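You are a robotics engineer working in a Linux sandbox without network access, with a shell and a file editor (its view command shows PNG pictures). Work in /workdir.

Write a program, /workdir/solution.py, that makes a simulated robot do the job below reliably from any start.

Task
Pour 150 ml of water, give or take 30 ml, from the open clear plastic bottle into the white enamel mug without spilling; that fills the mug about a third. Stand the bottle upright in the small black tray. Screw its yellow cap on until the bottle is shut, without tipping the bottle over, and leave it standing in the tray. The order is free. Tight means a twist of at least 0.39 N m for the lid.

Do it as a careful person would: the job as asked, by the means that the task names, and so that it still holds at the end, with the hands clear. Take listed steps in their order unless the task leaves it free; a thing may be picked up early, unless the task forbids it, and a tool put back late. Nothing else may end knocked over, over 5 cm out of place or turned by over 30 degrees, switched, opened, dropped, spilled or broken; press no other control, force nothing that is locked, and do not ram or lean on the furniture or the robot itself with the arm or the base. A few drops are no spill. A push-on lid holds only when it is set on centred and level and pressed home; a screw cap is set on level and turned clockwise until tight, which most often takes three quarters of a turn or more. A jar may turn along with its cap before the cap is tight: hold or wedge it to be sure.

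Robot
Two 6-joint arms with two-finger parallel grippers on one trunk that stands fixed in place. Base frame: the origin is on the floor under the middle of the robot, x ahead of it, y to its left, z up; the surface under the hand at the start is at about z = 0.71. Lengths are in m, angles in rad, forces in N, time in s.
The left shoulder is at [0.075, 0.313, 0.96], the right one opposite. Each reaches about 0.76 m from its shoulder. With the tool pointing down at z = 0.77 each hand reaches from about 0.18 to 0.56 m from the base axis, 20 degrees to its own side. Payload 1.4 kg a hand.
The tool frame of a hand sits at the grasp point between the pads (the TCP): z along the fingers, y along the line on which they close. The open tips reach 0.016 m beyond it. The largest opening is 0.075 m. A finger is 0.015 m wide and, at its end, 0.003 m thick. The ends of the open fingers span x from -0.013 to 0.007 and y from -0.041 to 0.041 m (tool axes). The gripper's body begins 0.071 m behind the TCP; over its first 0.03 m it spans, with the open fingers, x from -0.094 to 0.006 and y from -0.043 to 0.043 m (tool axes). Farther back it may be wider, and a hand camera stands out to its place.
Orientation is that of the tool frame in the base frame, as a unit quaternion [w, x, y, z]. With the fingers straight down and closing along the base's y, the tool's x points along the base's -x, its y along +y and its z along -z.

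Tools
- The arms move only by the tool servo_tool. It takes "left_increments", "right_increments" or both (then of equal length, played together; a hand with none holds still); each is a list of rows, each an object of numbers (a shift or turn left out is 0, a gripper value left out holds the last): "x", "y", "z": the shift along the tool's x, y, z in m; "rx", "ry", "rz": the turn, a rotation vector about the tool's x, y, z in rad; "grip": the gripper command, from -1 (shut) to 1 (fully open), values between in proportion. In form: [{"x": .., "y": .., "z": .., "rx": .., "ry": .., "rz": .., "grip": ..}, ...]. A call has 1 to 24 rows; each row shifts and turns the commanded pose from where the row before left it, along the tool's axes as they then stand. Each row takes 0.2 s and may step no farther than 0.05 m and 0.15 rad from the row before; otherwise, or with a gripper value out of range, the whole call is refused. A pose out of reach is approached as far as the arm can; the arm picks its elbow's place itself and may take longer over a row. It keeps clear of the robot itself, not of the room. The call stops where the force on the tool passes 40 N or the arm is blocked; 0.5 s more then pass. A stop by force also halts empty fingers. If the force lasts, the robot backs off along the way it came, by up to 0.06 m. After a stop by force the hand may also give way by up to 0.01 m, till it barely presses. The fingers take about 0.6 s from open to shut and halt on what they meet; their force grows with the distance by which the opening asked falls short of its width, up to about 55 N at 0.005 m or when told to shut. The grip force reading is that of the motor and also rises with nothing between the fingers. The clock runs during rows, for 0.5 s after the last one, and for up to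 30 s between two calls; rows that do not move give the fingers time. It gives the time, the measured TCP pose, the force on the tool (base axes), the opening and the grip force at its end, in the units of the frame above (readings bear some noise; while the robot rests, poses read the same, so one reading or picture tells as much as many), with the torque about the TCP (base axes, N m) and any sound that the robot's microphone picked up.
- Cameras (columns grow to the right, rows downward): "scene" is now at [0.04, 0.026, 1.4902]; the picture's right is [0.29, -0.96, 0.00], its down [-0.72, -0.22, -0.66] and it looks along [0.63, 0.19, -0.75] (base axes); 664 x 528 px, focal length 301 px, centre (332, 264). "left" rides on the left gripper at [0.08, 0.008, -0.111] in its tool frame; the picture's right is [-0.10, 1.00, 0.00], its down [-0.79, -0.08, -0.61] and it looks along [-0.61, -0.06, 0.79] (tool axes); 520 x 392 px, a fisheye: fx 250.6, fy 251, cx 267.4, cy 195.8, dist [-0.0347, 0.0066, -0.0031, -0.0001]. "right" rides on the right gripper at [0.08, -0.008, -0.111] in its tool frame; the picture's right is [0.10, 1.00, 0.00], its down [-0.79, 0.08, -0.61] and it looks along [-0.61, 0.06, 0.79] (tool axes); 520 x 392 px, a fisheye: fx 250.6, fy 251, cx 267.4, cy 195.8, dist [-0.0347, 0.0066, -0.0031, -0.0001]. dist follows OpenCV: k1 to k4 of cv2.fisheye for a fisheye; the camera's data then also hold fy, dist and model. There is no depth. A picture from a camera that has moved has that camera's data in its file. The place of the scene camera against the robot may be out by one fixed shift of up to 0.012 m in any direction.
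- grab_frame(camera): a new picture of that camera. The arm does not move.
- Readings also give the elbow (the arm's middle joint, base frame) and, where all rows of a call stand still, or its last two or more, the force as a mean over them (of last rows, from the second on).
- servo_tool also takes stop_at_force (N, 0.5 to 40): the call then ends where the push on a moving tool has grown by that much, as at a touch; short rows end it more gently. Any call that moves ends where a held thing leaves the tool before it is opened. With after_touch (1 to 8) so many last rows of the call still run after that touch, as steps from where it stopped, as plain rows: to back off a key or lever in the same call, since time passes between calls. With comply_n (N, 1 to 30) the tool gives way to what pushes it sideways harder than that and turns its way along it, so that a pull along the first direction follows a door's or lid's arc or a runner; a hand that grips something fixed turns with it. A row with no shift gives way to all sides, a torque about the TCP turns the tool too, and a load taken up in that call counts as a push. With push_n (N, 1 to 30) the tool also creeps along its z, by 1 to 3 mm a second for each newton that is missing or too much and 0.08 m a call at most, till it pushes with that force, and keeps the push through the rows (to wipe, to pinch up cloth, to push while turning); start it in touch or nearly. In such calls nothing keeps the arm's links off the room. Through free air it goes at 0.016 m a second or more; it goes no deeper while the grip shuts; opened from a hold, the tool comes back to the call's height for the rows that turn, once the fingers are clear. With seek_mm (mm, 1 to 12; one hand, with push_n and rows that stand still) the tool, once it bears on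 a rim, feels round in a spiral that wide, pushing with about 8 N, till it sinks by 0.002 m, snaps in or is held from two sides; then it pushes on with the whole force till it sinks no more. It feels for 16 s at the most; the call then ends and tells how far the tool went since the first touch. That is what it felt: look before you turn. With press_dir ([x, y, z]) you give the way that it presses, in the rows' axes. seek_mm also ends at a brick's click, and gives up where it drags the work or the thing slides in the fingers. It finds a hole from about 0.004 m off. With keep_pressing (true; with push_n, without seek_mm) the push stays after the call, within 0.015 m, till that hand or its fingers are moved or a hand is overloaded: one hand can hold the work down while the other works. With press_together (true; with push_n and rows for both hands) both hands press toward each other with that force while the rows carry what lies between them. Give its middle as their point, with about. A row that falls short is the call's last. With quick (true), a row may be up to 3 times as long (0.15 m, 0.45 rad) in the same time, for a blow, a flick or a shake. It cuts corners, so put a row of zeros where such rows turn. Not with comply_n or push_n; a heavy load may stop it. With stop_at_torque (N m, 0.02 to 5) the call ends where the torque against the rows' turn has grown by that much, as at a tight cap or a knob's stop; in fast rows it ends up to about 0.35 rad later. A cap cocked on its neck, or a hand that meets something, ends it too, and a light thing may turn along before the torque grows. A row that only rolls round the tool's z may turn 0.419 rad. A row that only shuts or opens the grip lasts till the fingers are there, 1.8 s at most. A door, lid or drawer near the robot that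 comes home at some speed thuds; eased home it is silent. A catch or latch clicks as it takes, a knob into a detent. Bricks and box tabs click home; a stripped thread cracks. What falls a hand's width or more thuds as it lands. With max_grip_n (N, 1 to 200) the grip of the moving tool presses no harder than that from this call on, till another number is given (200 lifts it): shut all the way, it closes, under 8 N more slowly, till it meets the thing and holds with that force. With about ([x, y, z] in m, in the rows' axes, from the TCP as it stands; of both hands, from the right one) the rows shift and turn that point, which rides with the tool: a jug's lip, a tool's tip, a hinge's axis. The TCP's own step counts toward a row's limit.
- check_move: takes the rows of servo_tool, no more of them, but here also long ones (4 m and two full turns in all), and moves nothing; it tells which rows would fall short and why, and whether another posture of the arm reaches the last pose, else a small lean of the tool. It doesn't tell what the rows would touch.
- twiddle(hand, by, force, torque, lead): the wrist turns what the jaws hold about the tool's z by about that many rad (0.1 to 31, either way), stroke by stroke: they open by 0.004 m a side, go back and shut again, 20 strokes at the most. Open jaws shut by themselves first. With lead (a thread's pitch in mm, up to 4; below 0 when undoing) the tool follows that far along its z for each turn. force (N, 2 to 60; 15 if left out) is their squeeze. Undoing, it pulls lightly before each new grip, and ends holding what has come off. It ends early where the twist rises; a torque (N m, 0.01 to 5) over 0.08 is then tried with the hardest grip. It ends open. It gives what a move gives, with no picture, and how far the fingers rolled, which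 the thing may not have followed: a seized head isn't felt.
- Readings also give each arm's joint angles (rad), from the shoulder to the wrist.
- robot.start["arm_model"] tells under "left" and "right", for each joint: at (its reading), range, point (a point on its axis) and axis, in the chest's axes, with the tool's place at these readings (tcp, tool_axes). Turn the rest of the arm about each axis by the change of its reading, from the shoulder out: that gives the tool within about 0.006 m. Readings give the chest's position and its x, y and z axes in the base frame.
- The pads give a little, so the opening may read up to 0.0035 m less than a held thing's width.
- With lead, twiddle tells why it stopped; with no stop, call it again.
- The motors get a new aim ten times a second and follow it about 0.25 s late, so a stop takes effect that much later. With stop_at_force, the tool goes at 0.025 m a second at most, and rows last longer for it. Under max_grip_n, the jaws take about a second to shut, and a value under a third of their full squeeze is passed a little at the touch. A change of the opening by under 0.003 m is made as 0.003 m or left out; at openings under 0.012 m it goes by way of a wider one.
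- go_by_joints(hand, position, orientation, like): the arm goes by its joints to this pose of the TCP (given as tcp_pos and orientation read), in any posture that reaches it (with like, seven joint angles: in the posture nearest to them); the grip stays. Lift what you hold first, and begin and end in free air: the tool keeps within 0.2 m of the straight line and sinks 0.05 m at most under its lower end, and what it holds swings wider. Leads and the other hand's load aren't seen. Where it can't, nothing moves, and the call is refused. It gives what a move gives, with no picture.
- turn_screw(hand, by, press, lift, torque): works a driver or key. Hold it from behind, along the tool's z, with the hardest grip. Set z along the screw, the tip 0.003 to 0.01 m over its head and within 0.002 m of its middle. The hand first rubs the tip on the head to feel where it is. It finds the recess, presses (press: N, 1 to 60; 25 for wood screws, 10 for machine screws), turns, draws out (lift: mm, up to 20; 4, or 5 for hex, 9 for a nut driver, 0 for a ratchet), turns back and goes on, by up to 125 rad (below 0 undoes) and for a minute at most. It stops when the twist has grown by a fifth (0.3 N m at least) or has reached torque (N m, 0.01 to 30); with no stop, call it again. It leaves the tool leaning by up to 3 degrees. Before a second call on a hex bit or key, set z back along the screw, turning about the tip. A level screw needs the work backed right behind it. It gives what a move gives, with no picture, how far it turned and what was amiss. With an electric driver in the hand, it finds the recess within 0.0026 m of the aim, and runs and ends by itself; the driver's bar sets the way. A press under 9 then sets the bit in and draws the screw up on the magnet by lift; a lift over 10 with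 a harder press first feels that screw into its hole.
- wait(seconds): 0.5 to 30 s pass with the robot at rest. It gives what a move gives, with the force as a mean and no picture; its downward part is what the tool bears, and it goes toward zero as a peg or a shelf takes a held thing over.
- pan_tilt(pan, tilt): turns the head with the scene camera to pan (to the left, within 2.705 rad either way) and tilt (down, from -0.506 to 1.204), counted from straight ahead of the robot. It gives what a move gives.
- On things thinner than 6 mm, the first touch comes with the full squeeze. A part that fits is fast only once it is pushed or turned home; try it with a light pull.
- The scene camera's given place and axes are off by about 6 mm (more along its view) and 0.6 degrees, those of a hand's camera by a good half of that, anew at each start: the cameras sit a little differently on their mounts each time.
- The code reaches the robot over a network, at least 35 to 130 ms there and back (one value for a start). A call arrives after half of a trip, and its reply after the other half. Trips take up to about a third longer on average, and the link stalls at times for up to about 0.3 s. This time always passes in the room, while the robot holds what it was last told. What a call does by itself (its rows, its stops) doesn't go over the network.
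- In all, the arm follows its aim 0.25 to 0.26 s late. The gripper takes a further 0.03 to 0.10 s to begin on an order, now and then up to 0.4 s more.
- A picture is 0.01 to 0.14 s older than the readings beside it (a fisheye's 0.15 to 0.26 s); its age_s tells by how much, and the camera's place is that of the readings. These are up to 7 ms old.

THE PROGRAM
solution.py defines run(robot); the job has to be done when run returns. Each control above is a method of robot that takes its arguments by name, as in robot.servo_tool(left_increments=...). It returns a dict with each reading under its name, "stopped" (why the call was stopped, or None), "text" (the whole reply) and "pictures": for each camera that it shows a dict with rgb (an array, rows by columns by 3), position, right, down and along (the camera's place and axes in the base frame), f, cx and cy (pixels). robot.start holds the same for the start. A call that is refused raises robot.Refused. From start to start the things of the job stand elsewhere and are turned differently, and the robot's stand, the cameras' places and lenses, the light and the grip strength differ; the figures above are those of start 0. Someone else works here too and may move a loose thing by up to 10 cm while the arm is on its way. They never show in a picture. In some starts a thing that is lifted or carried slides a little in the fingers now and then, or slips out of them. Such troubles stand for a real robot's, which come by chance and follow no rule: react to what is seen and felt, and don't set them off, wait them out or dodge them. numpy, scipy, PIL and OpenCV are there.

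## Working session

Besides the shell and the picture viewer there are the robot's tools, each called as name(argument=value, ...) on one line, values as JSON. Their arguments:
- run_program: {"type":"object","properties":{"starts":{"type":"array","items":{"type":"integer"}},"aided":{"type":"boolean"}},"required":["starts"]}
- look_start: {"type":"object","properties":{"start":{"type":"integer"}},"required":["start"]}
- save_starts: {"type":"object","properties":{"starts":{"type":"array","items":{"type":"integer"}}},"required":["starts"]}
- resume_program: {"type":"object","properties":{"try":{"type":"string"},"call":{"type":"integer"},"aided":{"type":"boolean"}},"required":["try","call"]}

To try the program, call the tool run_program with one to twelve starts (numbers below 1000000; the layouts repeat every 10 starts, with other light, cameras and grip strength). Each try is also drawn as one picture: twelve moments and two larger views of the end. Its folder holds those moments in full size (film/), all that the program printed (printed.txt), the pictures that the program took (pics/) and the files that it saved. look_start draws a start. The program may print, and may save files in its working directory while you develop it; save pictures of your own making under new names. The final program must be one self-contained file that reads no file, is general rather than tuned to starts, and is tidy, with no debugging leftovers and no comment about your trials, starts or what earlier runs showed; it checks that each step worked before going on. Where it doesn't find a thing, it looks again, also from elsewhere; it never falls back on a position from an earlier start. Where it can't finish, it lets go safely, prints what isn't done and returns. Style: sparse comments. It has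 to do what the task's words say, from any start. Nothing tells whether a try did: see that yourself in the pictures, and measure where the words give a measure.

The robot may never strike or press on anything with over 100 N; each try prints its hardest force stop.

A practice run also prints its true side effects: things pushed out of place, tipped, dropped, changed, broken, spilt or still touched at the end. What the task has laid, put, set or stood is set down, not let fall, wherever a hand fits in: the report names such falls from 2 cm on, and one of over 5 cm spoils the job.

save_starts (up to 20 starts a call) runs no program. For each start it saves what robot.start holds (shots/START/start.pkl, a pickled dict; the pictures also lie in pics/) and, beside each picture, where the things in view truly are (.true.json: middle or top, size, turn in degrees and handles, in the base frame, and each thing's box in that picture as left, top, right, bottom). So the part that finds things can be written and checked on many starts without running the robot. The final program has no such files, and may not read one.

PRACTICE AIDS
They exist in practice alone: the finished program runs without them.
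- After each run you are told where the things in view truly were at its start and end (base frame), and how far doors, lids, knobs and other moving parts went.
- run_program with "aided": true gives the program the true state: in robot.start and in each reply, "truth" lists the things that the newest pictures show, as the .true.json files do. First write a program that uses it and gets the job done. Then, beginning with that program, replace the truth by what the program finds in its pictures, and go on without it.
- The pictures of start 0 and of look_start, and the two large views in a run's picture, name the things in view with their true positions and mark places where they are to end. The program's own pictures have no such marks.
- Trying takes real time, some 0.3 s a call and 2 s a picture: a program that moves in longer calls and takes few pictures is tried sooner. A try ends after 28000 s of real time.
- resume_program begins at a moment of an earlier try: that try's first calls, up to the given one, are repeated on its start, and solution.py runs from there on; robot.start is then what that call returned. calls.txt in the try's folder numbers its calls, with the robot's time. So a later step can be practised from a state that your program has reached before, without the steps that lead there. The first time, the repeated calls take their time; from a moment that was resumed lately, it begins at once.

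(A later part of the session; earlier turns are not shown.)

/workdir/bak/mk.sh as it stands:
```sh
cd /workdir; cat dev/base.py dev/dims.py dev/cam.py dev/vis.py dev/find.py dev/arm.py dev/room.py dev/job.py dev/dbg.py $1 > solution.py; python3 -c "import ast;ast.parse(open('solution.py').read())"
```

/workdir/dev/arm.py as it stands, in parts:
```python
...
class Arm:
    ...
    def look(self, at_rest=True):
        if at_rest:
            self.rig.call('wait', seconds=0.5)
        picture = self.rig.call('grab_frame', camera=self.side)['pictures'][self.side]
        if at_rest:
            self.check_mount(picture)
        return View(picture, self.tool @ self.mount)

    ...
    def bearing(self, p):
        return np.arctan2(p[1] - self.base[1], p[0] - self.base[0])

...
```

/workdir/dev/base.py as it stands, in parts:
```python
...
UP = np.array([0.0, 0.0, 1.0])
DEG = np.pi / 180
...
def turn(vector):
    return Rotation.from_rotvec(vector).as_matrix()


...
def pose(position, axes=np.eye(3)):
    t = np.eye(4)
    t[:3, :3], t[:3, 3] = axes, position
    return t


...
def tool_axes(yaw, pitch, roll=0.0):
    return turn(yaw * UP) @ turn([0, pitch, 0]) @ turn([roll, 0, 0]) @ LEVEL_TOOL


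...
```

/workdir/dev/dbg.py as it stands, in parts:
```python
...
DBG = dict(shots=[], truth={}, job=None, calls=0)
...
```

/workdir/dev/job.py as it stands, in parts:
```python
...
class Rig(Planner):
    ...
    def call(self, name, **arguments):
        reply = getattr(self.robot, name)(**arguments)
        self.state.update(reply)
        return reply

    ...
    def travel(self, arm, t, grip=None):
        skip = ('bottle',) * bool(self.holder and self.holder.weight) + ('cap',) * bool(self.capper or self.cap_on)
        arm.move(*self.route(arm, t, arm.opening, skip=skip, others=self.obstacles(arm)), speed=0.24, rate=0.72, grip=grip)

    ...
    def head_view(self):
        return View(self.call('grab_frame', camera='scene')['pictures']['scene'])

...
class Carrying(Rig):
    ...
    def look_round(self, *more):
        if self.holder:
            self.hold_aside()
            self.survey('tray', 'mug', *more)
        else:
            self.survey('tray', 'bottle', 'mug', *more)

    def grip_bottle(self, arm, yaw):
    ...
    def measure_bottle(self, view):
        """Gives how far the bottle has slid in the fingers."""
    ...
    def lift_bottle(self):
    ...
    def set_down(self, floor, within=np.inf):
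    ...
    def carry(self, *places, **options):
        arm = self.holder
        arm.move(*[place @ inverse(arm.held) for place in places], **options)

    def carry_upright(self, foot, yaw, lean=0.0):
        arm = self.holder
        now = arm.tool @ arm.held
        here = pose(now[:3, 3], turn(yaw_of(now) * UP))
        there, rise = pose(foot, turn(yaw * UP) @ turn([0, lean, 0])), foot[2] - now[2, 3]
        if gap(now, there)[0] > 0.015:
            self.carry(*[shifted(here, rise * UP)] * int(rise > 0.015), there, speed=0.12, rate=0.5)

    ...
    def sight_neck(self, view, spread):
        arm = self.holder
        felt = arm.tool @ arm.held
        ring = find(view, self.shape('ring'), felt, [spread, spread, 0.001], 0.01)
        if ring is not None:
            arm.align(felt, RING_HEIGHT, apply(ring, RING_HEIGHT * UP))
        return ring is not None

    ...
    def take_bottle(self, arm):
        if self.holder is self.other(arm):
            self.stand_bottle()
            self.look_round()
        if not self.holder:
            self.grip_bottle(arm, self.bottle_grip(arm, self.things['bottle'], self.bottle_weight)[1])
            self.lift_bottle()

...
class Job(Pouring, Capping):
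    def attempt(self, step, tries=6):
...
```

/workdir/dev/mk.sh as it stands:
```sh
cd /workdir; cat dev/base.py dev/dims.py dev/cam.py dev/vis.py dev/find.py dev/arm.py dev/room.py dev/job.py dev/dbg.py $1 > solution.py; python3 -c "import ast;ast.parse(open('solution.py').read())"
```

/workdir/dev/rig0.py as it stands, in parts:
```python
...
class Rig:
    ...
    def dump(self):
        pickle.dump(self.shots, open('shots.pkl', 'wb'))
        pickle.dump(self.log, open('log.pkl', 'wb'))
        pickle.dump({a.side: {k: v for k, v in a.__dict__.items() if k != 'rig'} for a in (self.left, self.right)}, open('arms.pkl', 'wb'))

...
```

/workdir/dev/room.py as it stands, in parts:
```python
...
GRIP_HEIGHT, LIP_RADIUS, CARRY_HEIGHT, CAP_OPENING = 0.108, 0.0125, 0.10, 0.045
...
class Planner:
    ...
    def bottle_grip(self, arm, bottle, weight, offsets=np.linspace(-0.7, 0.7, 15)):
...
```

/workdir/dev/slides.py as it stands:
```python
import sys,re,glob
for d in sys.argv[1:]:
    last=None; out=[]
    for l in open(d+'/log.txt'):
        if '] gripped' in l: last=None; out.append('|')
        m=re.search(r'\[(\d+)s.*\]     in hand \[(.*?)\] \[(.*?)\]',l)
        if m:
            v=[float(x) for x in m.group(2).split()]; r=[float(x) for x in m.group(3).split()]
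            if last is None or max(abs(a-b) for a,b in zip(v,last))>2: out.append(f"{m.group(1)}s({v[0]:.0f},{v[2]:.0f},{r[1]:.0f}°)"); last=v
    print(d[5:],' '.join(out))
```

```bash
cd /workdir && cat dev/arm.py dev/find.py
```

```text
STIFFNESS = np.array([70.0, 70.0, 70.0, 11.0, 10.0, 10.0])
FRICTION_LAG = np.array([3.0, 9.0, 7.5, 7.0, 7.0, 5.0]) * 1e-3


def jacobian(base, q):
    frames = chain(base, q)
    axes = np.array([UP] + [f[:3, k] for f, k in zip(frames, (1, 1, 1, 2, 0))])
    points = np.array([base] + [f[:3, 3] for f in frames[:5]])
    return np.c_[np.cross(axes, frames[-1][:3, 3] - points), axes].T


def gap(a, b):
    return np.linalg.norm(a[:3, 3] - b[:3, 3]), np.linalg.norm(turn_vector(a[:3, :3].T @ b[:3, :3]))


class Trouble(Exception):
    pass


class Arm:
    """Commands run ahead of the wanted pose by what the soft joints lose to friction and load."""

    def __init__(self, rig, side):
        self.rig, self.side, self.inward = rig, side, -1 if side == 'left' else 1
        shoulder = rig.state['arm_model'][side]['point'][0]
        self.base = self.read_base = np.array(rig.state['chest position']) + [shoulder[0], shoulder[1], 0.0]
        self.zero = np.zeros(6)
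        self.aim = self.goal = self.tool
        self.lag, self.bias = np.zeros(6), np.zeros(6)
        self.weight, self.load_point, self.held = 0.0, np.zeros(3), None
        picture = rig.state['pictures'][side]
        self.given_mount = self.mount = inverse(self.tool) @ View(picture).place
        self.mount_support = 0.0
        self.check_mount(picture)

    def read(self, name):
        return self.rig.state[self.side + '_' + name]

    @property
    def tool(self):
        w, x, y, z = self.read('orientation')
        read = pose(self.read('tcp_pos'), Rotation.from_quat([x, y, z, w]).as_matrix())
        return chain(self.base, joints_for(self.read_base, read)[0] + self.zero)[-1]

    @property
    def opening(self):
        return self.read('gripper_width')

    def align(self, seen, pivot, known, upright=False):
        """Corrects the readings so that a thing, as this hand has it, is at the known point (and upright)."""
        thing, goal = inverse(self.tool) @ seen, inverse(self.tool) @ self.goal
        for _ in range(2 * upright):
            spins = jacobian(self.base, self.joints(self.tool))[3:5, 3:]
            self.zero[3:] += np.linalg.pinv(spins) @ np.cross((self.tool @ thing)[:3, 2], UP)[:2]
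        self.goal = self.tool @ goal
        self.shift_base(known - apply(self.tool @ thing, pivot * UP))
        note('align', self.side, (self.base - self.read_base) * 1000, self.zero[3:] / DEG)  #D
        return self.tool @ thing

    def shift_base(self, shift):
        self.base, self.aim, self.goal = self.base + shift, shifted(self.aim, shift), shifted(self.goal, shift)

    def check_mount(self, picture):
        """The open fingertips show how the camera really sits on the hand."""
        if self.mount_support < 0.85 and self.opening > 0.074:
            fingers, support = locate(View(picture, self.given_mount), finger_outline, np.eye(4), 0.008, 0.006)
            note('mount', self.side, fingers[:3, 3] * 1000, support)  #D
            if support.mean() > max(self.mount_support, 0.55):
                self.mount, self.mount_support = inverse(fingers) @ self.given_mount, support.mean()

    def look(self, at_rest=True):
        if at_rest:
            self.rig.call('wait', seconds=0.5)
        picture = self.rig.call('grab_frame', camera=self.side)['pictures'][self.side]
        if at_rest:
            self.check_mount(picture)
        return View(picture, self.tool @ self.mount)

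    def see_held(self, view, name, spread, lean):
        """Sees where the held thing now sits; it can only slide along the pads and turn between them."""
        held = find(view.within(self.tool), name, self.held, [spread, 0.002, spread], [0.012, lean, 0.012])
        if held is not None:
            x = unit(np.cross([0, 1, 0], held[:3, 2]))
            self.held = pose(held[:3, 3], np.array([x, np.cross(held[:3, 2], x), held[:3, 2]]).T)
        return held is not None

    def balls(self):
        return arm_balls(self.base, self.tool, self.opening)

    def joints(self, t):
        return joints_for(self.base, t)[0]

    def bearing(self, p):
        return np.arctan2(p[1] - self.base[1], p[0] - self.base[0])

    def sag(self, q):
        lever = chain(self.base, q)[-1][:3, :3] @ self.load_point
        return jacobian(self.base, q).T @ np.r_[UP, np.cross(lever, UP)] / STIFFNESS

    def strain(self):
        return self.joints(self.aim) + self.zero - self.joints(self.tool) - self.lag

    def borne(self):
        sag = self.sag(self.joints(self.tool))
        return sag @ self.strain() / (sag @ sag)

    def move(self, *poses, speed=0.2, rate=0.6, weight=None, ramp=6.0, track=True, grip=None):
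        last = self.tool if track else self.goal
        q = self.joints(last)
        if track:
            self.weight = self.borne() if self.weight else 0.0
            self.bias = self.strain() - self.weight * self.sag(q)
        weight = self.weight if weight is None else weight
        path = []
        for t in poses:
            far, turned = gap(last, t)
            count = int(np.ceil(max(far / speed, turned / rate, abs(weight - self.weight) / ramp, 1e-6) / 0.2))
            path += [blend(last, t, (k + 1) / count) for k in range(count)]
            last = t
        rows = []
        for t, load in zip(path, np.linspace(self.weight, weight, len(path) + 1)[1:]):
            step = self.joints(t) - q
            q = q + step
            self.lag = np.clip(self.lag + 5 * step, -FRICTION_LAG, FRICTION_LAG)
            self.bias = self.bias * np.exp(-np.abs(step).max() / 0.3)
            rows += self.rows_to(chain(self.base, q - self.zero + self.lag + self.bias + load * self.sag(q))[-1])
        self.goal, self.weight = last, weight
        if grip is not None:
            rows[0]['grip'] = grip
        self.play(rows)

    def rows_to(self, t):
        far, turned = gap(self.aim, t)
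        count, start, rows = int(max(far / 0.049, turned / 0.149)) + 1, self.aim, []
        for k in range(count):
            ahead = blend(start, t, (k + 1) / count)
            step = inverse(self.aim) @ ahead
            rows.append(dict(zip(('x', 'y', 'z', 'rx', 'ry', 'rz'), np.r_[step[:3, 3], turn_vector(step[:3, :3])].tolist())))
            self.aim = ahead
        return rows

    def play(self, rows, **options):
        for i in range(0, len(rows), 24):
            stopped = self.rig.call('servo_tool', **{self.side + '_increments': rows[i:i + 24]}, **options)['stopped']
            if stopped:
                self.weight *= 'left the tool' not in stopped
                q = self.joints(self.tool)
                droop = self.weight * self.sag(q)
                self.goal, self.lag, self.bias = self.tool, np.clip(-droop, -FRICTION_LAG, FRICTION_LAG), np.zeros(6)
                self.aim = chain(self.base, q - self.zero + self.lag + droop)[-1]
                raise Trouble(f'the {self.side} arm stopped: {stopped}')

    def settle(self, t, within=0.0015, tries=3):
        for _ in range(tries):
            far, turned = gap(self.tool, t)
            note(f'      settle {far * 1000:.1f}', (self.joints(t) - self.joints(self.tool)) * 1000, 'lead', (self.strain() + self.lag) * 1000, 'lag', self.lag * 1000)  #D
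            if far + 0.05 * turned < within:
                break
            self.move(t, speed=0.05)
        else:  #D
            note(f'      settle {gap(self.tool, t)[0] * 1000:.1f}', (self.joints(t) - self.joints(self.tool)) * 1000, 'lead', (self.strain() + self.lag) * 1000, 'lag', self.lag * 1000, 'end')  #D

    def relax(self, **options):
        self.move(pose(self.tool[:3, 3], self.goal[:3, :3]), weight=0.0, track=False, **options)

    def grip(self, value, **options):
        self.play([{'grip': value}], **options)


SHAPES = {'bottle': (bottle_outline, 0.13, 0.36), 'label': (label_outline, 0.09, 0.56), 'held bottle': (squeezed_outline, 0.09, 0.56),
          'ring': (ring_outline, RING_HEIGHT, 0.42), 'mug': (mug_outline, 0.07, 0.45), 'cap': (cap_outline, 0.006, 0.4),
          'tray': (tray_outline, 0.015, 0.25), 'capped bottle': (capped_bottle_outline, 0.13, 0.36),
          'capped ring': (capped_ring_outline, RING_HEIGHT, 0.42)}


def find(view, name, guess, spread, lean):
    shape, pivot, least_support = SHAPES[name]
    middle = apply(guess, pivot * UP)
    if not view.inside(view.project(middle)):
        return None
    place, support = locate(view, shape, guess, spread, lean, pivot)
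    strayed = np.abs(apply(place, pivot * UP) - middle) / (np.ones(3) * spread)
    found(view, name, place, support, guess, strayed, spread, lean)  #D
    return place if support.mean() > least_support and strayed.max() < 1.6 else None


def scan(view, name, avoid):
    """Searches all of the bench top that a picture shows, but for what lies behind the balls to avoid."""
    shape, pivot, _ = SHAPES[name]
    far = view.dist is None
    step = 0.008 if name == 'tray' else 0.004
    spots = grid(np.arange(0.34, 0.88, step), np.arange(-0.45, 0.5, step), [TABLE])
    spots = spots[view.inside(view.project(spots), 8)]
    rays = unit(spots + pivot * UP - view.eye)
    for ball in avoid:
        clear = np.linalg.norm(np.cross(rays, ball[:3] - view.eye), axis=1) > ball[3]
        spots, rays = spots[clear], rays[clear]
    if not len(spots):
        return None
    turns = np.arange(0, 180, 12) * DEG if name == 'tray' else [0.0]
    places = np.concatenate([spread_over(pose([0, 0, 0], turn(yaw * UP)), spots) for yaw in turns])
    spread, lean = ([0.006, 0.006, 0.0005], [0.003, 0.003, 0.15]) if far else ([0.012, 0.012, 0.01], [0.04, 0.04, 0.15])
    hits = [(score, *locate(view, shape, place, spread, lean))
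            for score, place in search(view, shape, places, (1.2 if name == 'tray' else 0.9) * (1 if far else 1.6))]
    score, place, support = max(hits, key=lambda hit: hit[0] * hit[2].mean())
    scanned(view, name, place, score, support)  #D
    if score < 0.15 or support.mean() < 0.4:
        return None
    return pose(place[:3, 3] * [1, 1, 0] + TABLE * UP, turn(yaw_of(place) * UP))


class Gauge:
    """Reads the water in the mug: under water its far wall looks bluer than it did when empty."""
    HEIGHTS = np.arange(MUG_FLOOR - 0.004, 0.07, 0.0005)

    def __init__(self, view, mug):
        self.empty = self.far_wall(view, mug)

    def far_wall(self, view, mug):
        mug = facing(mug, view.eye)
        eye = apply(inverse(mug), view.eye)
        points = MUG_BORE * heading(spaced(1.0, 41, np.pi)) + self.HEIGHTS[:, None, None] * UP
        at_rim = points + (eye - points) * (MUG_HEIGHT - points[..., 2:]) / (eye[2] - points[..., 2:])
        seen = (np.hypot(at_rim[..., 0], at_rim[..., 1]) < MUG_RIM - 0.006) | (at_rim[..., 0] < 0)
        rgb = view.sample(cv2.GaussianBlur(view.rgb.astype(np.float32), (0, 0), 0.7), view.project(apply(mug, points)))
        return np.ma.array(np.log((rgb[..., 2] + 10) / (rgb[..., 0] + 10)), mask=~seen)

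    def read(self, view, mug):
        """The volume in ml; 0 while no waterline shows."""
        change = self.far_wall(view, mug) - self.empty
        rows = change.count(1) >= 6
        heights, profile = self.HEIGHTS[rows], np.ma.median(change[rows], axis=1).filled(0)
        below = np.array([np.median(profile[max(k - 16, 0):k - 3]) for k in range(5, len(profile) - 10)])
        above = np.array([np.median(profile[k + 3:k + 16]) for k in range(5, len(profile) - 10)])
        smooth = -np.gradient(ndimage.gaussian_filter1d(profile, 3, mode='nearest'))[5:-10]
        k = np.argmax(smooth * (below - above).clip(0))
        gauged(view, profile, heights, heights[k + 5], below[k] - above[k])  #D
        if below[k] - above[k] < 0.03:
            return 0.0
        return max(0.0, 1e6 * np.pi * MUG_BORE ** 2 * (heights[k + 5] - MUG_FLOOR))
```

run_program(starts=[20,23,24,27,29,31], aided=true)

```text
start 20: the program ran to its end; ended at 311 s after 262 calls; force stops 0; side effects: none; picture: runs/028_start20/film.png
truly, at the start (base frame, m): water bottle middle [0.539, 0.193, 0.816], turned -158.0 degrees; enamel mug middle [0.624, -0.088, 0.75], turned -89.0 degrees; small tray middle [0.489, -0.07, 0.725], turned 99.0 degrees; scrap scale tare button middle [0.429, -0.32, 0.729], slid to -0.0 (shut 0.0, open 0.002); scrap scale middle [0.515, -0.265, 0.719], turned -90.0 degrees; finished copper bundle middle [0.5, -0.46, 0.737], turned -105.0 degrees; copper bin middle [0.52, -0.455, 0.752], turned -90.0 degrees; finished copper bundle middle [0.585, -0.45, 0.737], turned -80.0 degrees; plastic bin middle [0.52, -0.625, 0.752], turned -90.0 degrees; pliers handle middle [0.769, -0.212, 0.721], turned to 0.0 degrees (shut 0.0, open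 32.0); lid middle [0.62, 0.03, 0.716], turned -90.0 degrees; combination pliers middle [0.815, -0.222, 0.72], turned -138.0 degrees
truly, at the end (base frame, m): water bottle middle [0.497, -0.074, 0.82], turned 133.0 degrees; enamel mug middle [0.624, -0.088, 0.75], turned -89.0 degrees; small tray middle [0.488, -0.072, 0.725], turned 99.0 degrees; scrap scale tare button middle [0.429, -0.32, 0.729], slid to -0.0 (shut 0.0, open 0.002); copper wire ball middle [0.421, 0.487, 0.728], turned -62.0 degrees; finished copper bundle middle [0.5, -0.46, 0.737], turned -105.0 degrees; copper bin middle [0.52, -0.455, 0.752], turned -90.0 degrees; plain winding frame middle [0.5, 0.581, 0.791], turned -53.0 degrees; copper wire middle [0.557, 0.544, 0.771]; nearly stripped stator middle [0.533, 0.606, 0.791], turned -53.0 degrees; scrap scale middle [0.515, -0.265, 0.719], turned -90.0 degrees; lid middle [0.497, -0.074, 0.924], turned 39.0 degrees; finished copper bundle middle [0.585, -0.45, 0.737], turned -80.0 degrees; terminal winding frame middle [0.566, 0.631, 0.792], turned -53.0 degrees; plastic bin middle [0.52, -0.625, 0.752], turned -90.0 degrees
truly, parts that move: scrap scale tare button slides from 0 (shut) to 2 (open) mm: -0 at the start, -0 to -0 on the way, -0 at the end; pliers handle turns from 0 (shut) to 32 (open) degrees: 0 at the start, 0 to 0 on the way, 0 at the end
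Done: about 158 ml are in the mug and the shut bottle stands in the tray.

start 23: the program ran to its end; ended at 324 s after 266 calls; force stops 0; side effects: none; picture: runs/028_start23/film.png
truly, at the start (base frame, m): water bottle middle [0.538, 0.203, 0.816], turned 133.0 degrees; enamel mug middle [0.687, -0.024, 0.75], turned -93.0 degrees; small tray middle [0.516, 0.005, 0.725], turned -34.0 degrees; scrap scale tare button middle [0.479, -0.27, 0.729], slid to -0.0 (shut 0.0, open 0.002); finished copper bundle middle [0.55, -0.41, 0.737], turned -105.0 degrees; scrap scale middle [0.565, -0.215, 0.719], turned -90.0 degrees; copper bin middle [0.57, -0.405, 0.752], turned -90.0 degrees; finished copper bundle middle [0.635, -0.4, 0.737], turned -80.0 degrees; plastic bin middle [0.57, -0.575, 0.752], turned -90.0 degrees
truly, at the end (base frame, m): water bottle middle [0.52, 0.008, 0.82], turned 90.0 degrees; enamel mug middle [0.687, -0.024, 0.75], turned -93.0 degrees; small tray middle [0.513, 0.004, 0.725], turned -34.0 degrees; scrap scale tare button middle [0.479, -0.27, 0.729], slid to -0.0 (shut 0.0, open 0.002); copper wire ball middle [0.471, 0.537, 0.728], turned -62.0 degrees; finished copper bundle middle [0.55, -0.41, 0.737], turned -105.0 degrees; copper bin middle [0.57, -0.405, 0.752], turned -90.0 degrees; plain winding frame middle [0.55, 0.631, 0.791], turned -53.0 degrees; plastic bin middle [0.57, -0.575, 0.752], turned -90.0 degrees; finished copper bundle middle [0.635, -0.4, 0.737], turned -80.0 degrees; scrap scale middle [0.565, -0.215, 0.719], turned -90.0 degrees; copper wire middle [0.607, 0.594, 0.771]; lid middle [0.52, 0.008, 0.924], turned 39.0 degrees; nearly stripped stator middle [0.583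, 0.656, 0.791], turned -53.0 degrees
truly, parts that move: scrap scale tare button slides from 0 (shut) to 2 (open) mm: -0 at the start, -0 to -0 on the way, -0 at the end; pliers handle turns from 0 (shut) to 32 (open) degrees: 0 at the start, 0 to 0 on the way, 0 at the end
Done: about 155 ml are in the mug and the shut bottle stands in the tray.

start 24: the program ran to its end; ended at 352 s after 311 calls; force stops 0; side effects: none; picture: runs/028_start24/film.png
truly, at the start (base frame, m): water bottle middle [0.651, -0.007, 0.816], turned 175.0 degrees; enamel mug middle [0.72, -0.195, 0.75], turned -90.0 degrees; small tray middle [0.507, 0.011, 0.725], turned -1.0 degrees; copper wire ball middle [0.471, 0.387, 0.728], turned -62.0 degrees; scrap scale tare button middle [0.479, -0.42, 0.729], slid to -0.0 (shut 0.0, open 0.002); scrap scale middle [0.565, -0.365, 0.719], turned -90.0 degrees; plain winding frame middle [0.55, 0.481, 0.791], turned -53.0 degrees; copper wire middle [0.607, 0.444, 0.771]; nearly stripped stator middle [0.583, 0.506, 0.791], turned -53.0 degrees; terminal winding frame middle [0.616, 0.531, 0.792], turned -53.0 degrees; finished copper bundle middle [0.55, -0.56, 0.737], turned -105.0 degrees; copper bin middle [0.57, -0.555, 0.752], turned -90.0 degrees; finished copper bundle middle [0.635, -0.55, 0.737], turned -80.0 degrees; lid middle [0.67, -0.07, 0.716], turned -90.0 degrees
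truly, at the end (base frame, m): water bottle middle [0.516, 0.009, 0.82], turned 131.0 degrees; enamel mug middle [0.72, -0.195, 0.75], turned -90.0 degrees; small tray middle [0.509, 0.007, 0.725], turned -2.0 degrees; copper wire ball middle [0.471, 0.387, 0.728], turned -62.0 degrees; plain winding frame middle [0.55, 0.481, 0.791], turned -53.0 degrees; scrap scale tare button middle [0.479, -0.42, 0.729], slid to -0.0 (shut 0.0, open 0.002); nearly stripped stator middle [0.583, 0.506, 0.791], turned -53.0 degrees; copper wire middle [0.607, 0.444, 0.771]; terminal winding frame middle [0.616, 0.531, 0.792], turned -53.0 degrees; scrap scale middle [0.565, -0.365, 0.719], turned -90.0 degrees; finished copper bundle middle [0.55, -0.56, 0.737], turned -105.0 degrees; copper bin middle [0.57, -0.555, 0.752], turned -90.0 degrees; lid middle [0.516, 0.009, 0.924], turned 49.0 degrees
truly, parts that move: scrap scale tare button slides from 0 (shut) to 2 (open) mm: -0 at the start, -0 to -0 on the way, -0 at the end; pliers handle turns from 0 (shut) to 32 (open) degrees: 0 at the start, 0 to 0 on the way, 0 at the end
Done: about 153 ml are in the mug and the shut bottle stands in the tray.

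start 27: the program ran to its end; ended at 424 s after 336 calls; force stops 0; side effects: none; picture: runs/028_start27/film.png
truly, at the start (base frame, m): water bottle middle [0.533, 0.28, 0.816], turned 174.0 degrees; enamel mug middle [0.72, -0.045, 0.75], turned -90.0 degrees; small tray middle [0.525, 0.017, 0.725], turned 59.0 degrees; scrap scale tare button middle [0.479, -0.27, 0.729], slid to -0.0 (shut 0.0, open 0.002); finished copper bundle middle [0.55, -0.41, 0.737], turned -105.0 degrees; scrap scale middle [0.565, -0.215, 0.719], turned -90.0 degrees; copper bin middle [0.57, -0.405, 0.752], turned -90.0 degrees; finished copper bundle middle [0.635, -0.4, 0.737], turned -80.0 degrees; plastic bin middle [0.57, -0.575, 0.752], turned -90.0 degrees
truly, at the end (base frame, m): water bottle middle [0.52, 0.018, 0.82], turned 109.0 degrees; enamel mug middle [0.72, -0.045, 0.75], turned -90.0 degrees; small tray middle [0.522, 0.013, 0.725], turned 59.0 degrees; scrap scale tare button middle [0.479, -0.27, 0.729], slid to -0.0 (shut 0.0, open 0.002); finished copper bundle middle [0.55, -0.41, 0.737], turned -105.0 degrees; copper wire ball middle [0.471, 0.537, 0.728], turned -62.0 degrees; copper bin middle [0.57, -0.405, 0.752], turned -90.0 degrees; plain winding frame middle [0.55, 0.631, 0.791], turned -53.0 degrees; plastic bin middle [0.57, -0.575, 0.752], turned -90.0 degrees; finished copper bundle middle [0.635, -0.4, 0.737], turned -80.0 degrees; scrap scale middle [0.565, -0.215, 0.719], turned -90.0 degrees; copper wire middle [0.607, 0.594, 0.771]; nearly stripped stator middle [0.583, 0.656, 0.791], turned -53.0 degrees; lid middle [0.52, 0.018, 0.924], turned 32.0 degrees
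truly, parts that move: scrap scale tare button slides from 0 (shut) to 2 (open) mm: -0 at the start, -0 to -0 on the way, -0 at the end; pliers handle turns from 0 (shut) to 32 (open) degrees: 0 at the start, 0 to 0 on the way, 0 at the end
Done: about 153 ml are in the mug and the shut bottle stands in the tray.

start 29: the program ran to its end; ended at 391 s after 314 calls; force stops 0; side effects: none; picture: runs/028_start29/film.png
truly, at the start (base frame, m): water bottle middle [0.555, 0.235, 0.816], turned 69.0 degrees; enamel mug middle [0.72, -0.045, 0.75], turned -90.0 degrees; small tray middle [0.495, -0.004, 0.725], turned 94.0 degrees; scrap scale tare button middle [0.479, -0.27, 0.729], slid to -0.0 (shut 0.0, open 0.002); finished copper bundle middle [0.55, -0.41, 0.737], turned -105.0 degrees; scrap scale middle [0.565, -0.215, 0.719], turned -90.0 degrees; copper bin middle [0.57, -0.405, 0.752], turned -90.0 degrees; finished copper bundle middle [0.635, -0.4, 0.737], turned -80.0 degrees; plastic bin middle [0.57, -0.575, 0.752], turned -90.0 degrees; copper wire ball middle [0.471, 0.537, 0.728], turned -62.0 degrees; plain winding frame middle [0.55, 0.631, 0.791], turned -53.0 degrees
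truly, at the end (base frame, m): water bottle middle [0.507, 0.003, 0.82], turned -12.0 degrees; enamel mug middle [0.72, -0.045, 0.75], turned -90.0 degrees; small tray middle [0.495, -0.005, 0.725], turned 94.0 degrees; scrap scale tare button middle [0.479, -0.27, 0.729], slid to -0.0 (shut 0.0, open 0.002); copper wire ball middle [0.471, 0.537, 0.728], turned -62.0 degrees; finished copper bundle middle [0.55, -0.41, 0.737], turned -105.0 degrees; copper bin middle [0.57, -0.405, 0.752], turned -90.0 degrees; plain winding frame middle [0.55, 0.631, 0.791], turned -53.0 degrees; plastic bin middle [0.57, -0.575, 0.752], turned -90.0 degrees; finished copper bundle middle [0.635, -0.4, 0.737], turned -80.0 degrees; scrap scale middle [0.565, -0.215, 0.719], turned -90.0 degrees; copper wire middle [0.607, 0.594, 0.771]; nearly stripped stator middle [0.583, 0.656, 0.791], turned -53.0 degrees; lid middle [0.507, 0.003, 0.924], turned 5.0 degrees
truly, parts that move: scrap scale tare button slides from 0 (shut) to 2 (open) mm: -0 at the start, -0 to -0 on the way, -0 at the end; pliers handle turns from 0 (shut) to 32 (open) degrees: 0 at the start, 0 to 0 on the way, 0 at the end
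Done: about 148 ml are in the mug and the shut bottle stands in the tray.

start 31: the program ran to its end; ended at 389 s after 314 calls; force stops 0; side effects: none; picture: runs/028_start31/film.png
truly, at the start (base frame, m): water bottle middle [0.521, 0.209, 0.816], turned -91.0 degrees; enamel mug middle [0.72, -0.045, 0.75], turned -90.0 degrees; small tray middle [0.523, 0.005, 0.725], turned 9.0 degrees; scrap scale tare button middle [0.479, -0.27, 0.729], slid to -0.0 (shut 0.0, open 0.002); finished copper bundle middle [0.55, -0.41, 0.737], turned -105.0 degrees; scrap scale middle [0.565, -0.215, 0.719], turned -90.0 degrees; copper bin middle [0.57, -0.405, 0.752], turned -90.0 degrees; finished copper bundle middle [0.635, -0.4, 0.737], turned -80.0 degrees; plastic bin middle [0.57, -0.575, 0.752], turned -90.0 degrees
truly, at the end (base frame, m): water bottle middle [0.531, 0.012, 0.82], turned -156.0 degrees; enamel mug middle [0.72, -0.045, 0.75], turned -90.0 degrees; small tray middle [0.522, 0.002, 0.725], turned 8.0 degrees; scrap scale tare button middle [0.479, -0.27, 0.729], slid to -0.0 (shut 0.0, open 0.002); copper wire ball middle [0.471, 0.537, 0.728], turned -62.0 degrees; finished copper bundle middle [0.55, -0.41, 0.737], turned -105.0 degrees; copper bin middle [0.57, -0.405, 0.752], turned -90.0 degrees; plain winding frame middle [0.55, 0.631, 0.791], turned -53.0 degrees; plastic bin middle [0.57, -0.575, 0.752], turned -90.0 degrees; copper wire middle [0.607, 0.594, 0.771]; finished copper bundle middle [0.635, -0.4, 0.737], turned -80.0 degrees; scrap scale middle [0.565, -0.215, 0.719], turned -90.0 degrees; nearly stripped stator middle [0.583, 0.656, 0.791], turned -53.0 degrees; lid middle [0.531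, 0.012, 0.924], turned -8.0 degrees
truly, parts that move: scrap scale tare button slides from 0 (shut) to 2 (open) mm: -0 at the start, -0 to -0 on the way, -0 at the end; pliers handle turns from 0 (shut) to 32 (open) degrees: 0 at the start, 0 to 0 on the way, 0 at the end
Done: about 148 ml are in the mug and the shut bottle stands in the tray.
```

View /workdir/runs/028_start29/film.png

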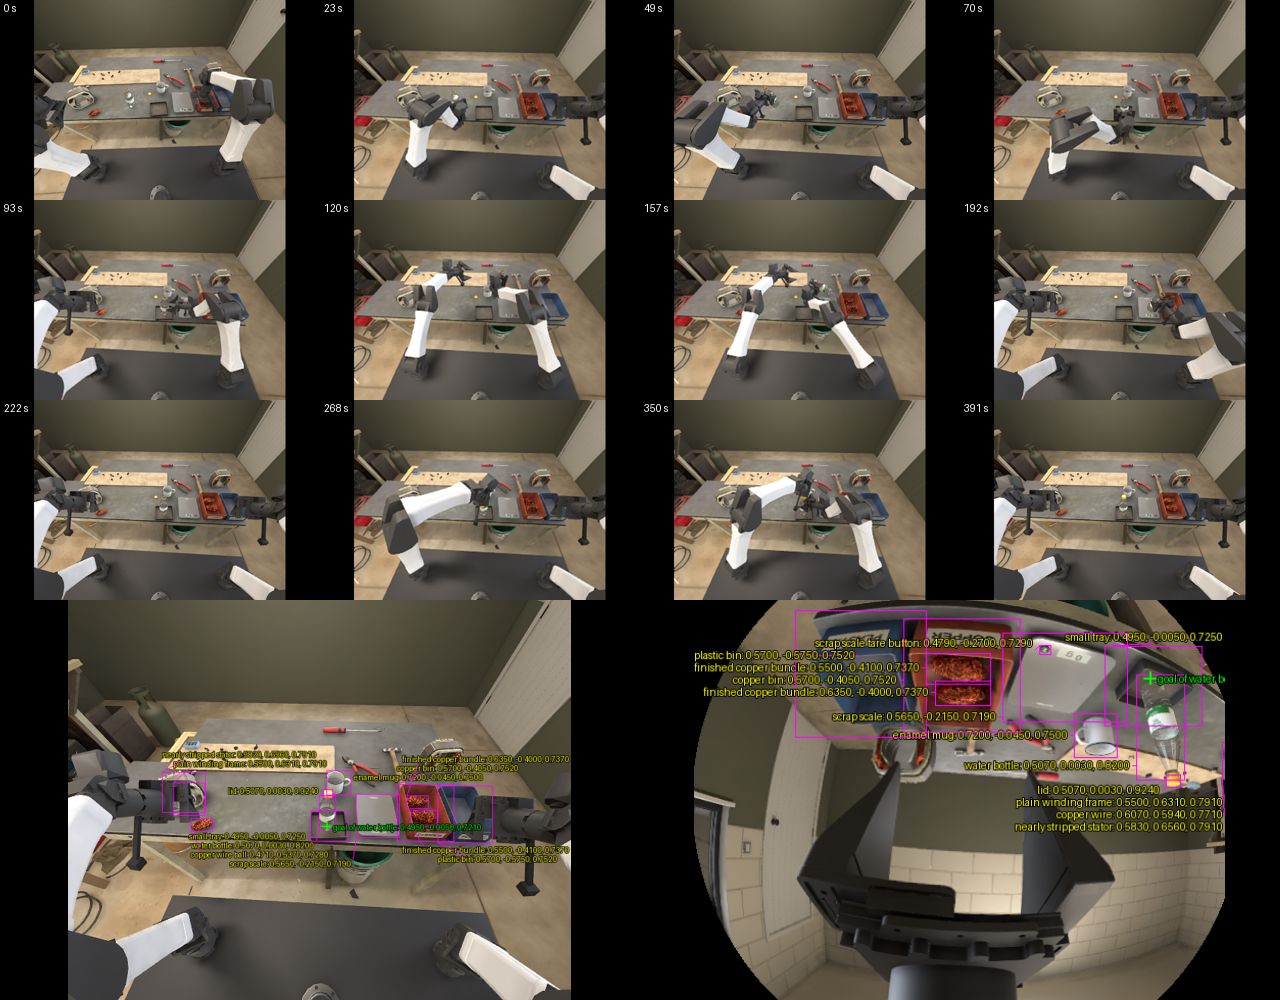

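```bash
cd /workdir && cat dev/room.py; for r in runs/028_*; do echo $r; grep "TROUBLE\|!!\|final vol" $r/log.txt; done; python3 dev/slides.py runs/028_*
```

```text
FINGER_BALLS = np.array([
    (0.002, 0.001, 0.012, 0.005), (0.0, 0.004, -0.006, 0.007), (-0.02, 0.004, -0.006, 0.006),
    (-0.004, 0.009, -0.028, 0.01), (-0.03, 0.009, -0.026, 0.01), (-0.052, 0.009, -0.032, 0.008),
    (-0.002, 0.02, -0.051, 0.01), (-0.03, 0.02, -0.051, 0.01), (-0.058, 0.02, -0.051, 0.01), (-0.087, 0.02, -0.051, 0.011)])
PALM_BALLS = np.array([(x, y, -0.067, 0.018) for x in (-0.012, -0.044, -0.076) for y in (-0.03, 0, 0.03)]
                      + [(-0.044, 0, z, 0.033) for z in (-0.105, -0.135, -0.165, -0.19)])
CAMERA_BALLS = np.array([(0.01, 0, -0.125, 0.01), (0.045, 0, -0.122, 0.01), (0.083, 0, -0.119, 0.016)])
SOLIDS = {'bottle': ((0.033, 0.15), (0.025, 0.17), (0.017, 0.213)), 'mug': ((0.045, 0.08), (0.052, 0.07)), 'cap': ((0.016, 0.013),)}


def placed(t, balls):
    return np.c_[apply(t, balls[:, :3]), balls[:, 3]]


def hand_balls(opening):
    finger = FINGER_BALLS + [0, opening / 2, 0, 0]
    return np.r_[finger, finger * [1, -1, 1, 1], PALM_BALLS]


def arm_balls(base, t, opening):
    frames = chain(base, joints_for(base, t)[0])
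    motor = placed(frames[2], np.array([(WRIST, 0, 0.055, 0.034), (WRIST, 0, 0.09, 0.034)]))
    forearm = np.c_[np.linspace(frames[1][:3, 3], frames[2][:3, 3], 7), np.full(7, 0.045)]
    return np.r_[placed(t, np.r_[hand_balls(opening), CAMERA_BALLS]), motor, forearm]


def bottle_balls(place):
    heights = np.linspace(0.02, 0.2, 8)
    return placed(place, np.c_[np.outer(heights, UP), np.interp(heights, [0.14, 0.19], [0.035, 0.017])])


def gap_between(a, b):
    return np.min(np.linalg.norm(a[:, None, :3] - b[:, :3], axis=-1) - a[:, 3:] - b[:, 3])


def gap_to(balls, name, place):
    p = apply(inverse(place), balls[:, :3])
    if name == 'tray':
        beyond = [np.c_[np.abs(p[:, :2]) - TRAY_HALF, p[:, 2] - TRAY_HEIGHT]]
    else:
        beyond = [np.c_[np.hypot(p[:, 0], p[:, 1]) - radius, p[:, 2] - top] for radius, top in SOLIDS[name]]
    return min(np.min(np.linalg.norm(np.maximum(d, 0), axis=1) + np.minimum(d.max(1), 0) - balls[:, 3]) for d in beyond)


def sight_gap(eye, points, balls):
    """How wide the lines of sight from eye to points pass by the balls."""
    lines, centres = points - eye, balls[:, :3] - eye
    along = np.clip(lines @ centres.T / (lines ** 2).sum(-1, keepdims=True), 0, 1)
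    return np.min(np.linalg.norm(along[..., None] * lines[..., None, :] - centres, axis=-1) - balls[:, 3], axis=(-1, -2))


GRIP_HEIGHT, LIP_RADIUS, CARRY_HEIGHT, CAP_OPENING = 0.108, 0.0125, 0.10, 0.045
GRIP_ON_BOTTLE = pose([0.004, 0, GRIP_HEIGHT], tool_axes(0, 12 * DEG))


def grip_on_cap(pitch):
    axes = tool_axes(0, pitch)
    return pose(0.0025 * UP - axes @ [0.007, 0, 0.016], axes)


def headed(place, yaw):
    y = unit(np.cross(place[:3, 2], heading(yaw)))
    return pose(place[:3, 3], np.array([np.cross(y, place[:3, 2]), y, place[:3, 2]]).T)


def yaw_of(t):
    return np.arctan2(-t[0, 1], t[1, 1])


def pouring(mug, yaw, side, tilt):
    """The bottle's pose at this tilt, with its lip over the mug from well before any water comes."""
    toward = heading(yaw + side * np.pi / 2)
    axes = turn(tilt * np.cross(UP, toward)) @ turn(yaw * UP)
    short = 0.012 + 0.105 * max(0.0, np.sin(50 * DEG) - np.sin(tilt))
    height = max(MUG_HEIGHT + 0.07, CARRY_HEIGHT + BOTTLE_HEIGHT * np.cos(tilt) + 0.02 * np.sin(tilt))
    return pose(mug + height * UP - short * toward - axes @ [0, side * LIP_RADIUS, BOTTLE_HEIGHT], axes)


class Planner:
    """Chooses poses by their ease: the least room (m) left to things, to the arm's limits and to its strength."""

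    def __init__(self):
        self.things = {}

    def room(self, balls, skip=(), floor=TABLE, others=None):
        gaps = [gap_to(balls, name, place) for name, place in self.things.items() if name not in skip]
        body = balls[2 * len(FINGER_BALLS):]
        gaps.append(np.min(body[:, 2] - body[:, 3]) - floor)
        return min(gaps + ([] if others is None else [gap_between(balls, others) - 0.01]))

    def ease(self, arm, poses, opening=0.075, weight=0.0, **surroundings):
        least = 0.03
        for t in poses:
            q, margin = joints_for(arm.base, t)
            least = min(least, 2 * margin - 0.01)
            if least < -0.02:
                break
            droop = weight and weight * np.linalg.norm(jacobian(arm.base, q)[:3] @ arm.sag(q))
            least = min(least, 2.5 * (0.056 - droop), self.room(arm_balls(arm.base, t, opening), **surroundings))
        return least

    def bottle_grip(self, arm, bottle, weight, offsets=np.linspace(-0.7, 0.7, 15)):
        plans = []
        for offset in offsets:
            yaw = arm.bearing(bottle[:3, 3]) + offset
            grip = pose(bottle[:3, 3], turn(yaw * UP)) @ GRIP_ON_BOTTLE
            way = [shifted(grip, up * UP - back * heading(yaw)) for back, up in ((0, 0), (0.045, 0), (0.08, 0.01), (0.16, 0.06))]
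            ease = min(self.ease(arm, way, skip=('bottle',)), self.ease(arm, [shifted(grip, 0.05 * UP)], weight=weight, skip=('bottle',)))
            plans.append((ease - 0.005 * abs(offset), yaw))
        return max(plans)

    def pour(self, arm, weight):
        mug, plans = self.things['mug'][:3, 3], []
        for offset in np.linspace(-0.2, 1.0, 13):
            yaw = arm.bearing(mug) - arm.inward * offset
            way = [pouring(mug, yaw, arm.inward, tilt * DEG) @ GRIP_ON_BOTTLE for tilt in (0, 40, 70, 85, 97)]
            plans.append((self.ease(arm, way, 0.06, weight, skip=('bottle',)) - 0.004 * abs(offset - 0.5), yaw))
        return max(plans)

    def cap_grip(self, arm, skip=()):
        cap, neck, plans = self.things['cap'][:3, 3], self.things['tray'][:3, 3] + 0.23 * UP, []
        for pitch in np.arange(37, 59, 3) * DEG:
            turning = pose(neck, turn((arm.bearing(neck) + 0.35) * UP)) @ grip_on_cap(pitch)
            reach = 2 * joints_for(arm.base, turning)[1]
            for offset in np.linspace(-1.0, 1.0, 21):
                yaw = arm.bearing(cap) + offset
                grip = pose(cap, turn(yaw * UP)) @ grip_on_cap(pitch)
                ease = self.ease(arm, [grip @ pose([0, 0, -back]) for back in (0, 0.04, 0.08, 0.12)], CAP_OPENING, skip=('cap', *skip))
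                plans.append((min(ease, reach) - 0.004 * abs(offset) - 0.02 * abs(pitch - 52 * DEG), yaw, pitch))
        return max(plans)

    def screwing(self, holder, capper):
        bottle, plans = self.things['bottle'], []
        for offset in np.linspace(-0.6, 0.6, 9):
            ease, hold_yaw = self.bottle_grip(holder, bottle, 0, [offset])
            others = arm_balls(holder.base, pose(bottle[:3, 3], turn(hold_yaw * UP)) @ GRIP_ON_BOTTLE, 0.06)
            others = others[np.hypot(*(others[:, :2] - bottle[:2, 3]).T) > 0.06]
            for middle, stroke in grid(np.linspace(-0.6, 0.6, 9), [40 * DEG, 60 * DEG]):
                yaws = capper.bearing(bottle[:3, 3]) + middle - spaced(stroke / 2, 3)
                way = [pose(bottle[:3, 3] + 0.215 * UP, turn(yaw * UP)) @ inverse(capper.held) for yaw in yaws]
                both = min(ease, self.ease(capper, way, CAP_OPENING, skip=('bottle',), others=others))
                plans.append((both - 0.004 * (abs(offset) + abs(middle)) + 0.02 * stroke, hold_yaw, yaws[0], stroke))
        return max(plans)

    def viewpoint(self, arm, points, others, screens, slope, skip=()):
        """A pose from which the hand's camera sees all points, looking down on the first at about this slope."""
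        random, count = np.random.default_rng(1), 40000
        bearing = arm.bearing(points[0])
        away, down = bearing + random.uniform(-0.6, 0.6, count), slope + random.uniform(-0.1, 0.1, count)
        distance = random.uniform(0.18, 0.5, count)
        eyes = points[0] + distance[:, None] * (np.outer(np.sin(down), UP) - np.cos(down)[:, None] * heading(away))
        angles = random.uniform([bearing - 1.0, 0.0, -1.9], [bearing + 1.0, 1.4, 1.9], (count, 3))
        axes = Rotation.from_euler('ZYX', angles).as_matrix() @ LEVEL_TOOL
        lens = arm.mount[:3, 3]
        local = (points - eyes[:, None]) @ axes + lens
        rays = unit(local - lens) @ arm.mount[:3, :3]
        good = np.flatnonzero(((rays[..., 2] > 0.68) & (rays[..., 1] > -0.57) & (rays[..., 1] < 0.15)).all(1))
        merits = -0.2 * distance - 0.04 * np.abs(down - slope) + 0.02 * rays[..., 2].min(1)
        clear = sight_gap(lens, local[good], hand_balls(0.075))
        merits[good] += np.minimum(clear, 0.02)
        good = good[clear > 0.006]
        best = (-np.inf, arm.tool)
        for k in good[np.argsort(-merits[good])]:
            if merits[k] + 0.03 < best[0]:
                break
            t = pose(eyes[k] - axes[k] @ lens, axes[k])
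            if joints_for(arm.base, t)[1] > 0.008:
                ease = min(self.ease(arm, [t], floor=TABLE + 0.15, skip=skip), self.ease(arm, [t], others=others, skip=skip) * 2 - 0.03,
                           sight_gap(eyes[k], points[:1], screens))
                best = max(best, (merits[k] + ease, t), key=lambda plan: plan[0])
        return best[1]

    def view_of_mug(self, watcher, arm, yaw):
        mug = self.things['mug']
        bottles = [pouring(mug[:3, 3], yaw, arm.inward, tilt * DEG) for tilt in (0, 40, 65, 85)]
        moving = [np.r_[arm_balls(arm.base, b @ GRIP_ON_BOTTLE, 0.06), bottle_balls(b)] for b in bottles]
        points = apply(mug, np.r_[[0.07 * UP, 0 * UP], circle(0.045, MUG_HEIGHT, 6)])
        return self.viewpoint(watcher, points, np.concatenate(moving), moving[-1], 43 * DEG, ('bottle',))

    def route(self, arm, t, opening, **surroundings):
        """Tool poses along the freest of some ways that rise at the start and sink at the end."""
        start, end = arm.joints(arm.tool), arm.joints(t)
        ends = min(self.ease(arm, [arm.tool, t], opening, **surroundings), 0.025)
        best = (-np.inf, [t])
        for lifts in sorted(grid(*[np.arange(4) * 0.17] * 2).tolist(), key=sum):
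            raised = [np.clip(q + lift * np.array([0, -1, 0, 1, 0, 0]), JOINT_LOW + 0.06, JOINT_HIGH - 0.06) for q, lift in zip((start, end), lifts)]
            knots = [start, *raised, end]
            legs = [[chain(arm.base, q)[-1] for q in np.linspace(a, b, int(np.abs(b - a).max() / 0.07) + 2)[1:]] for a, b in zip(knots, knots[1:])]
            ease = self.ease(arm, sum(legs, []), opening, **surroundings)
            if gap(legs[1][0], legs[1][-1])[0] > 0.1:
                ease = min(ease, self.ease(arm, legs[1], opening, floor=TABLE + 0.16, **surroundings))
            best = max(best, (ease, sum(legs, [])), key=lambda plan: plan[0])
            if ease > ends - 0.003:
                break
        return best[1]
runs/028_start20
[97s c108 p44] final volume 157.69514922014423
runs/028_start23
[107s c112 p47] final volume 155.2690700013728
runs/028_start24
[94s c107 p47] final volume 152.84299078260136
runs/028_start27
[183s c164 p59] final volume 152.84299078260136
runs/028_start29
[169s c154 p56] final volume 147.99083234505846
runs/028_start31
[162s c147 p56] final volume 147.99083234505846
028_start20 | 42s(4,106,-0°) |
028_start23 | 42s(5,109,-0°) 49s(7,109,-1°) 137s(14,111,-5°) |
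028_start24 | 33s(3,107,1°) |
028_start27 | 42s(4,108,0°) | 115s(5,108,1°) 140s(6,114,-1°) |
028_start29 | 41s(5,108,-0°) | 105s(2,105,1°) |
028_start31 | 36s(4,106,0°) | 99s(4,109,2°) |
```

```bash
cd /workdir && cp dev/job.py bak/job_028.py && cat > dev/weigh.py <<'EOF'

def weigh(job, scale, again):
    arm = job.arms[1]
    job.look_round()
    if not job.holder:
        job.take_bottle(max(job.arms, key=lambda a: job.bottle_grip(a, job.things['bottle'], job.bottle_weight)))
    job.take_bottle(arm)
    job.look_round()
    job.sight_neck(job.head_view(), 0.04)
    spot = pose([scale[0] + 0.015, scale[1], 0.733])
    yaw = arm.bearing(spot[:3, 3])
    job.carry_upright(spot[:3, 3] + CARRY_HEIGHT * UP, yaw)
    job.measure_bottle(arm.look())
    for height, speed in ((0.05, 0.06), (0.012, 0.03)):
        job.carry(pose(spot[:3, 3] + height * UP, turn(yaw * UP)), speed=speed)
    job.set_down(0.730)
    job.call('wait', seconds=2)
    v = arm.look(); cv2.imwrite(f'scale{int(again)}a.png', v.rgb[..., ::-1])
    job.travel(arm, pose(spot[:3, 3] + [-0.15, 0, 0.12], tool_axes(0, 35 * DEG)))
    v = arm.look(); cv2.imwrite(f'scale{int(again)}b.png', v.rgb[..., ::-1])
    if again:
        job.grip_bottle(arm, yaw)
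        job.lift_bottle()


def run(robot):
    job = Job(robot)
    try:
        job.look_round()
        scale = DBG['truth']['scrap scale']['centre']
        weigh(job, scale, True)
        job.attempt(job.fill_mug)
        print('gauge', job.volume)
        weigh(job, scale, False)
    finally:
        pickle.dump(DBG['shots'], open('shots.pkl', 'wb'))
EOF
sh dev/mk.sh dev/weigh.py
```

```text
(no output)
```

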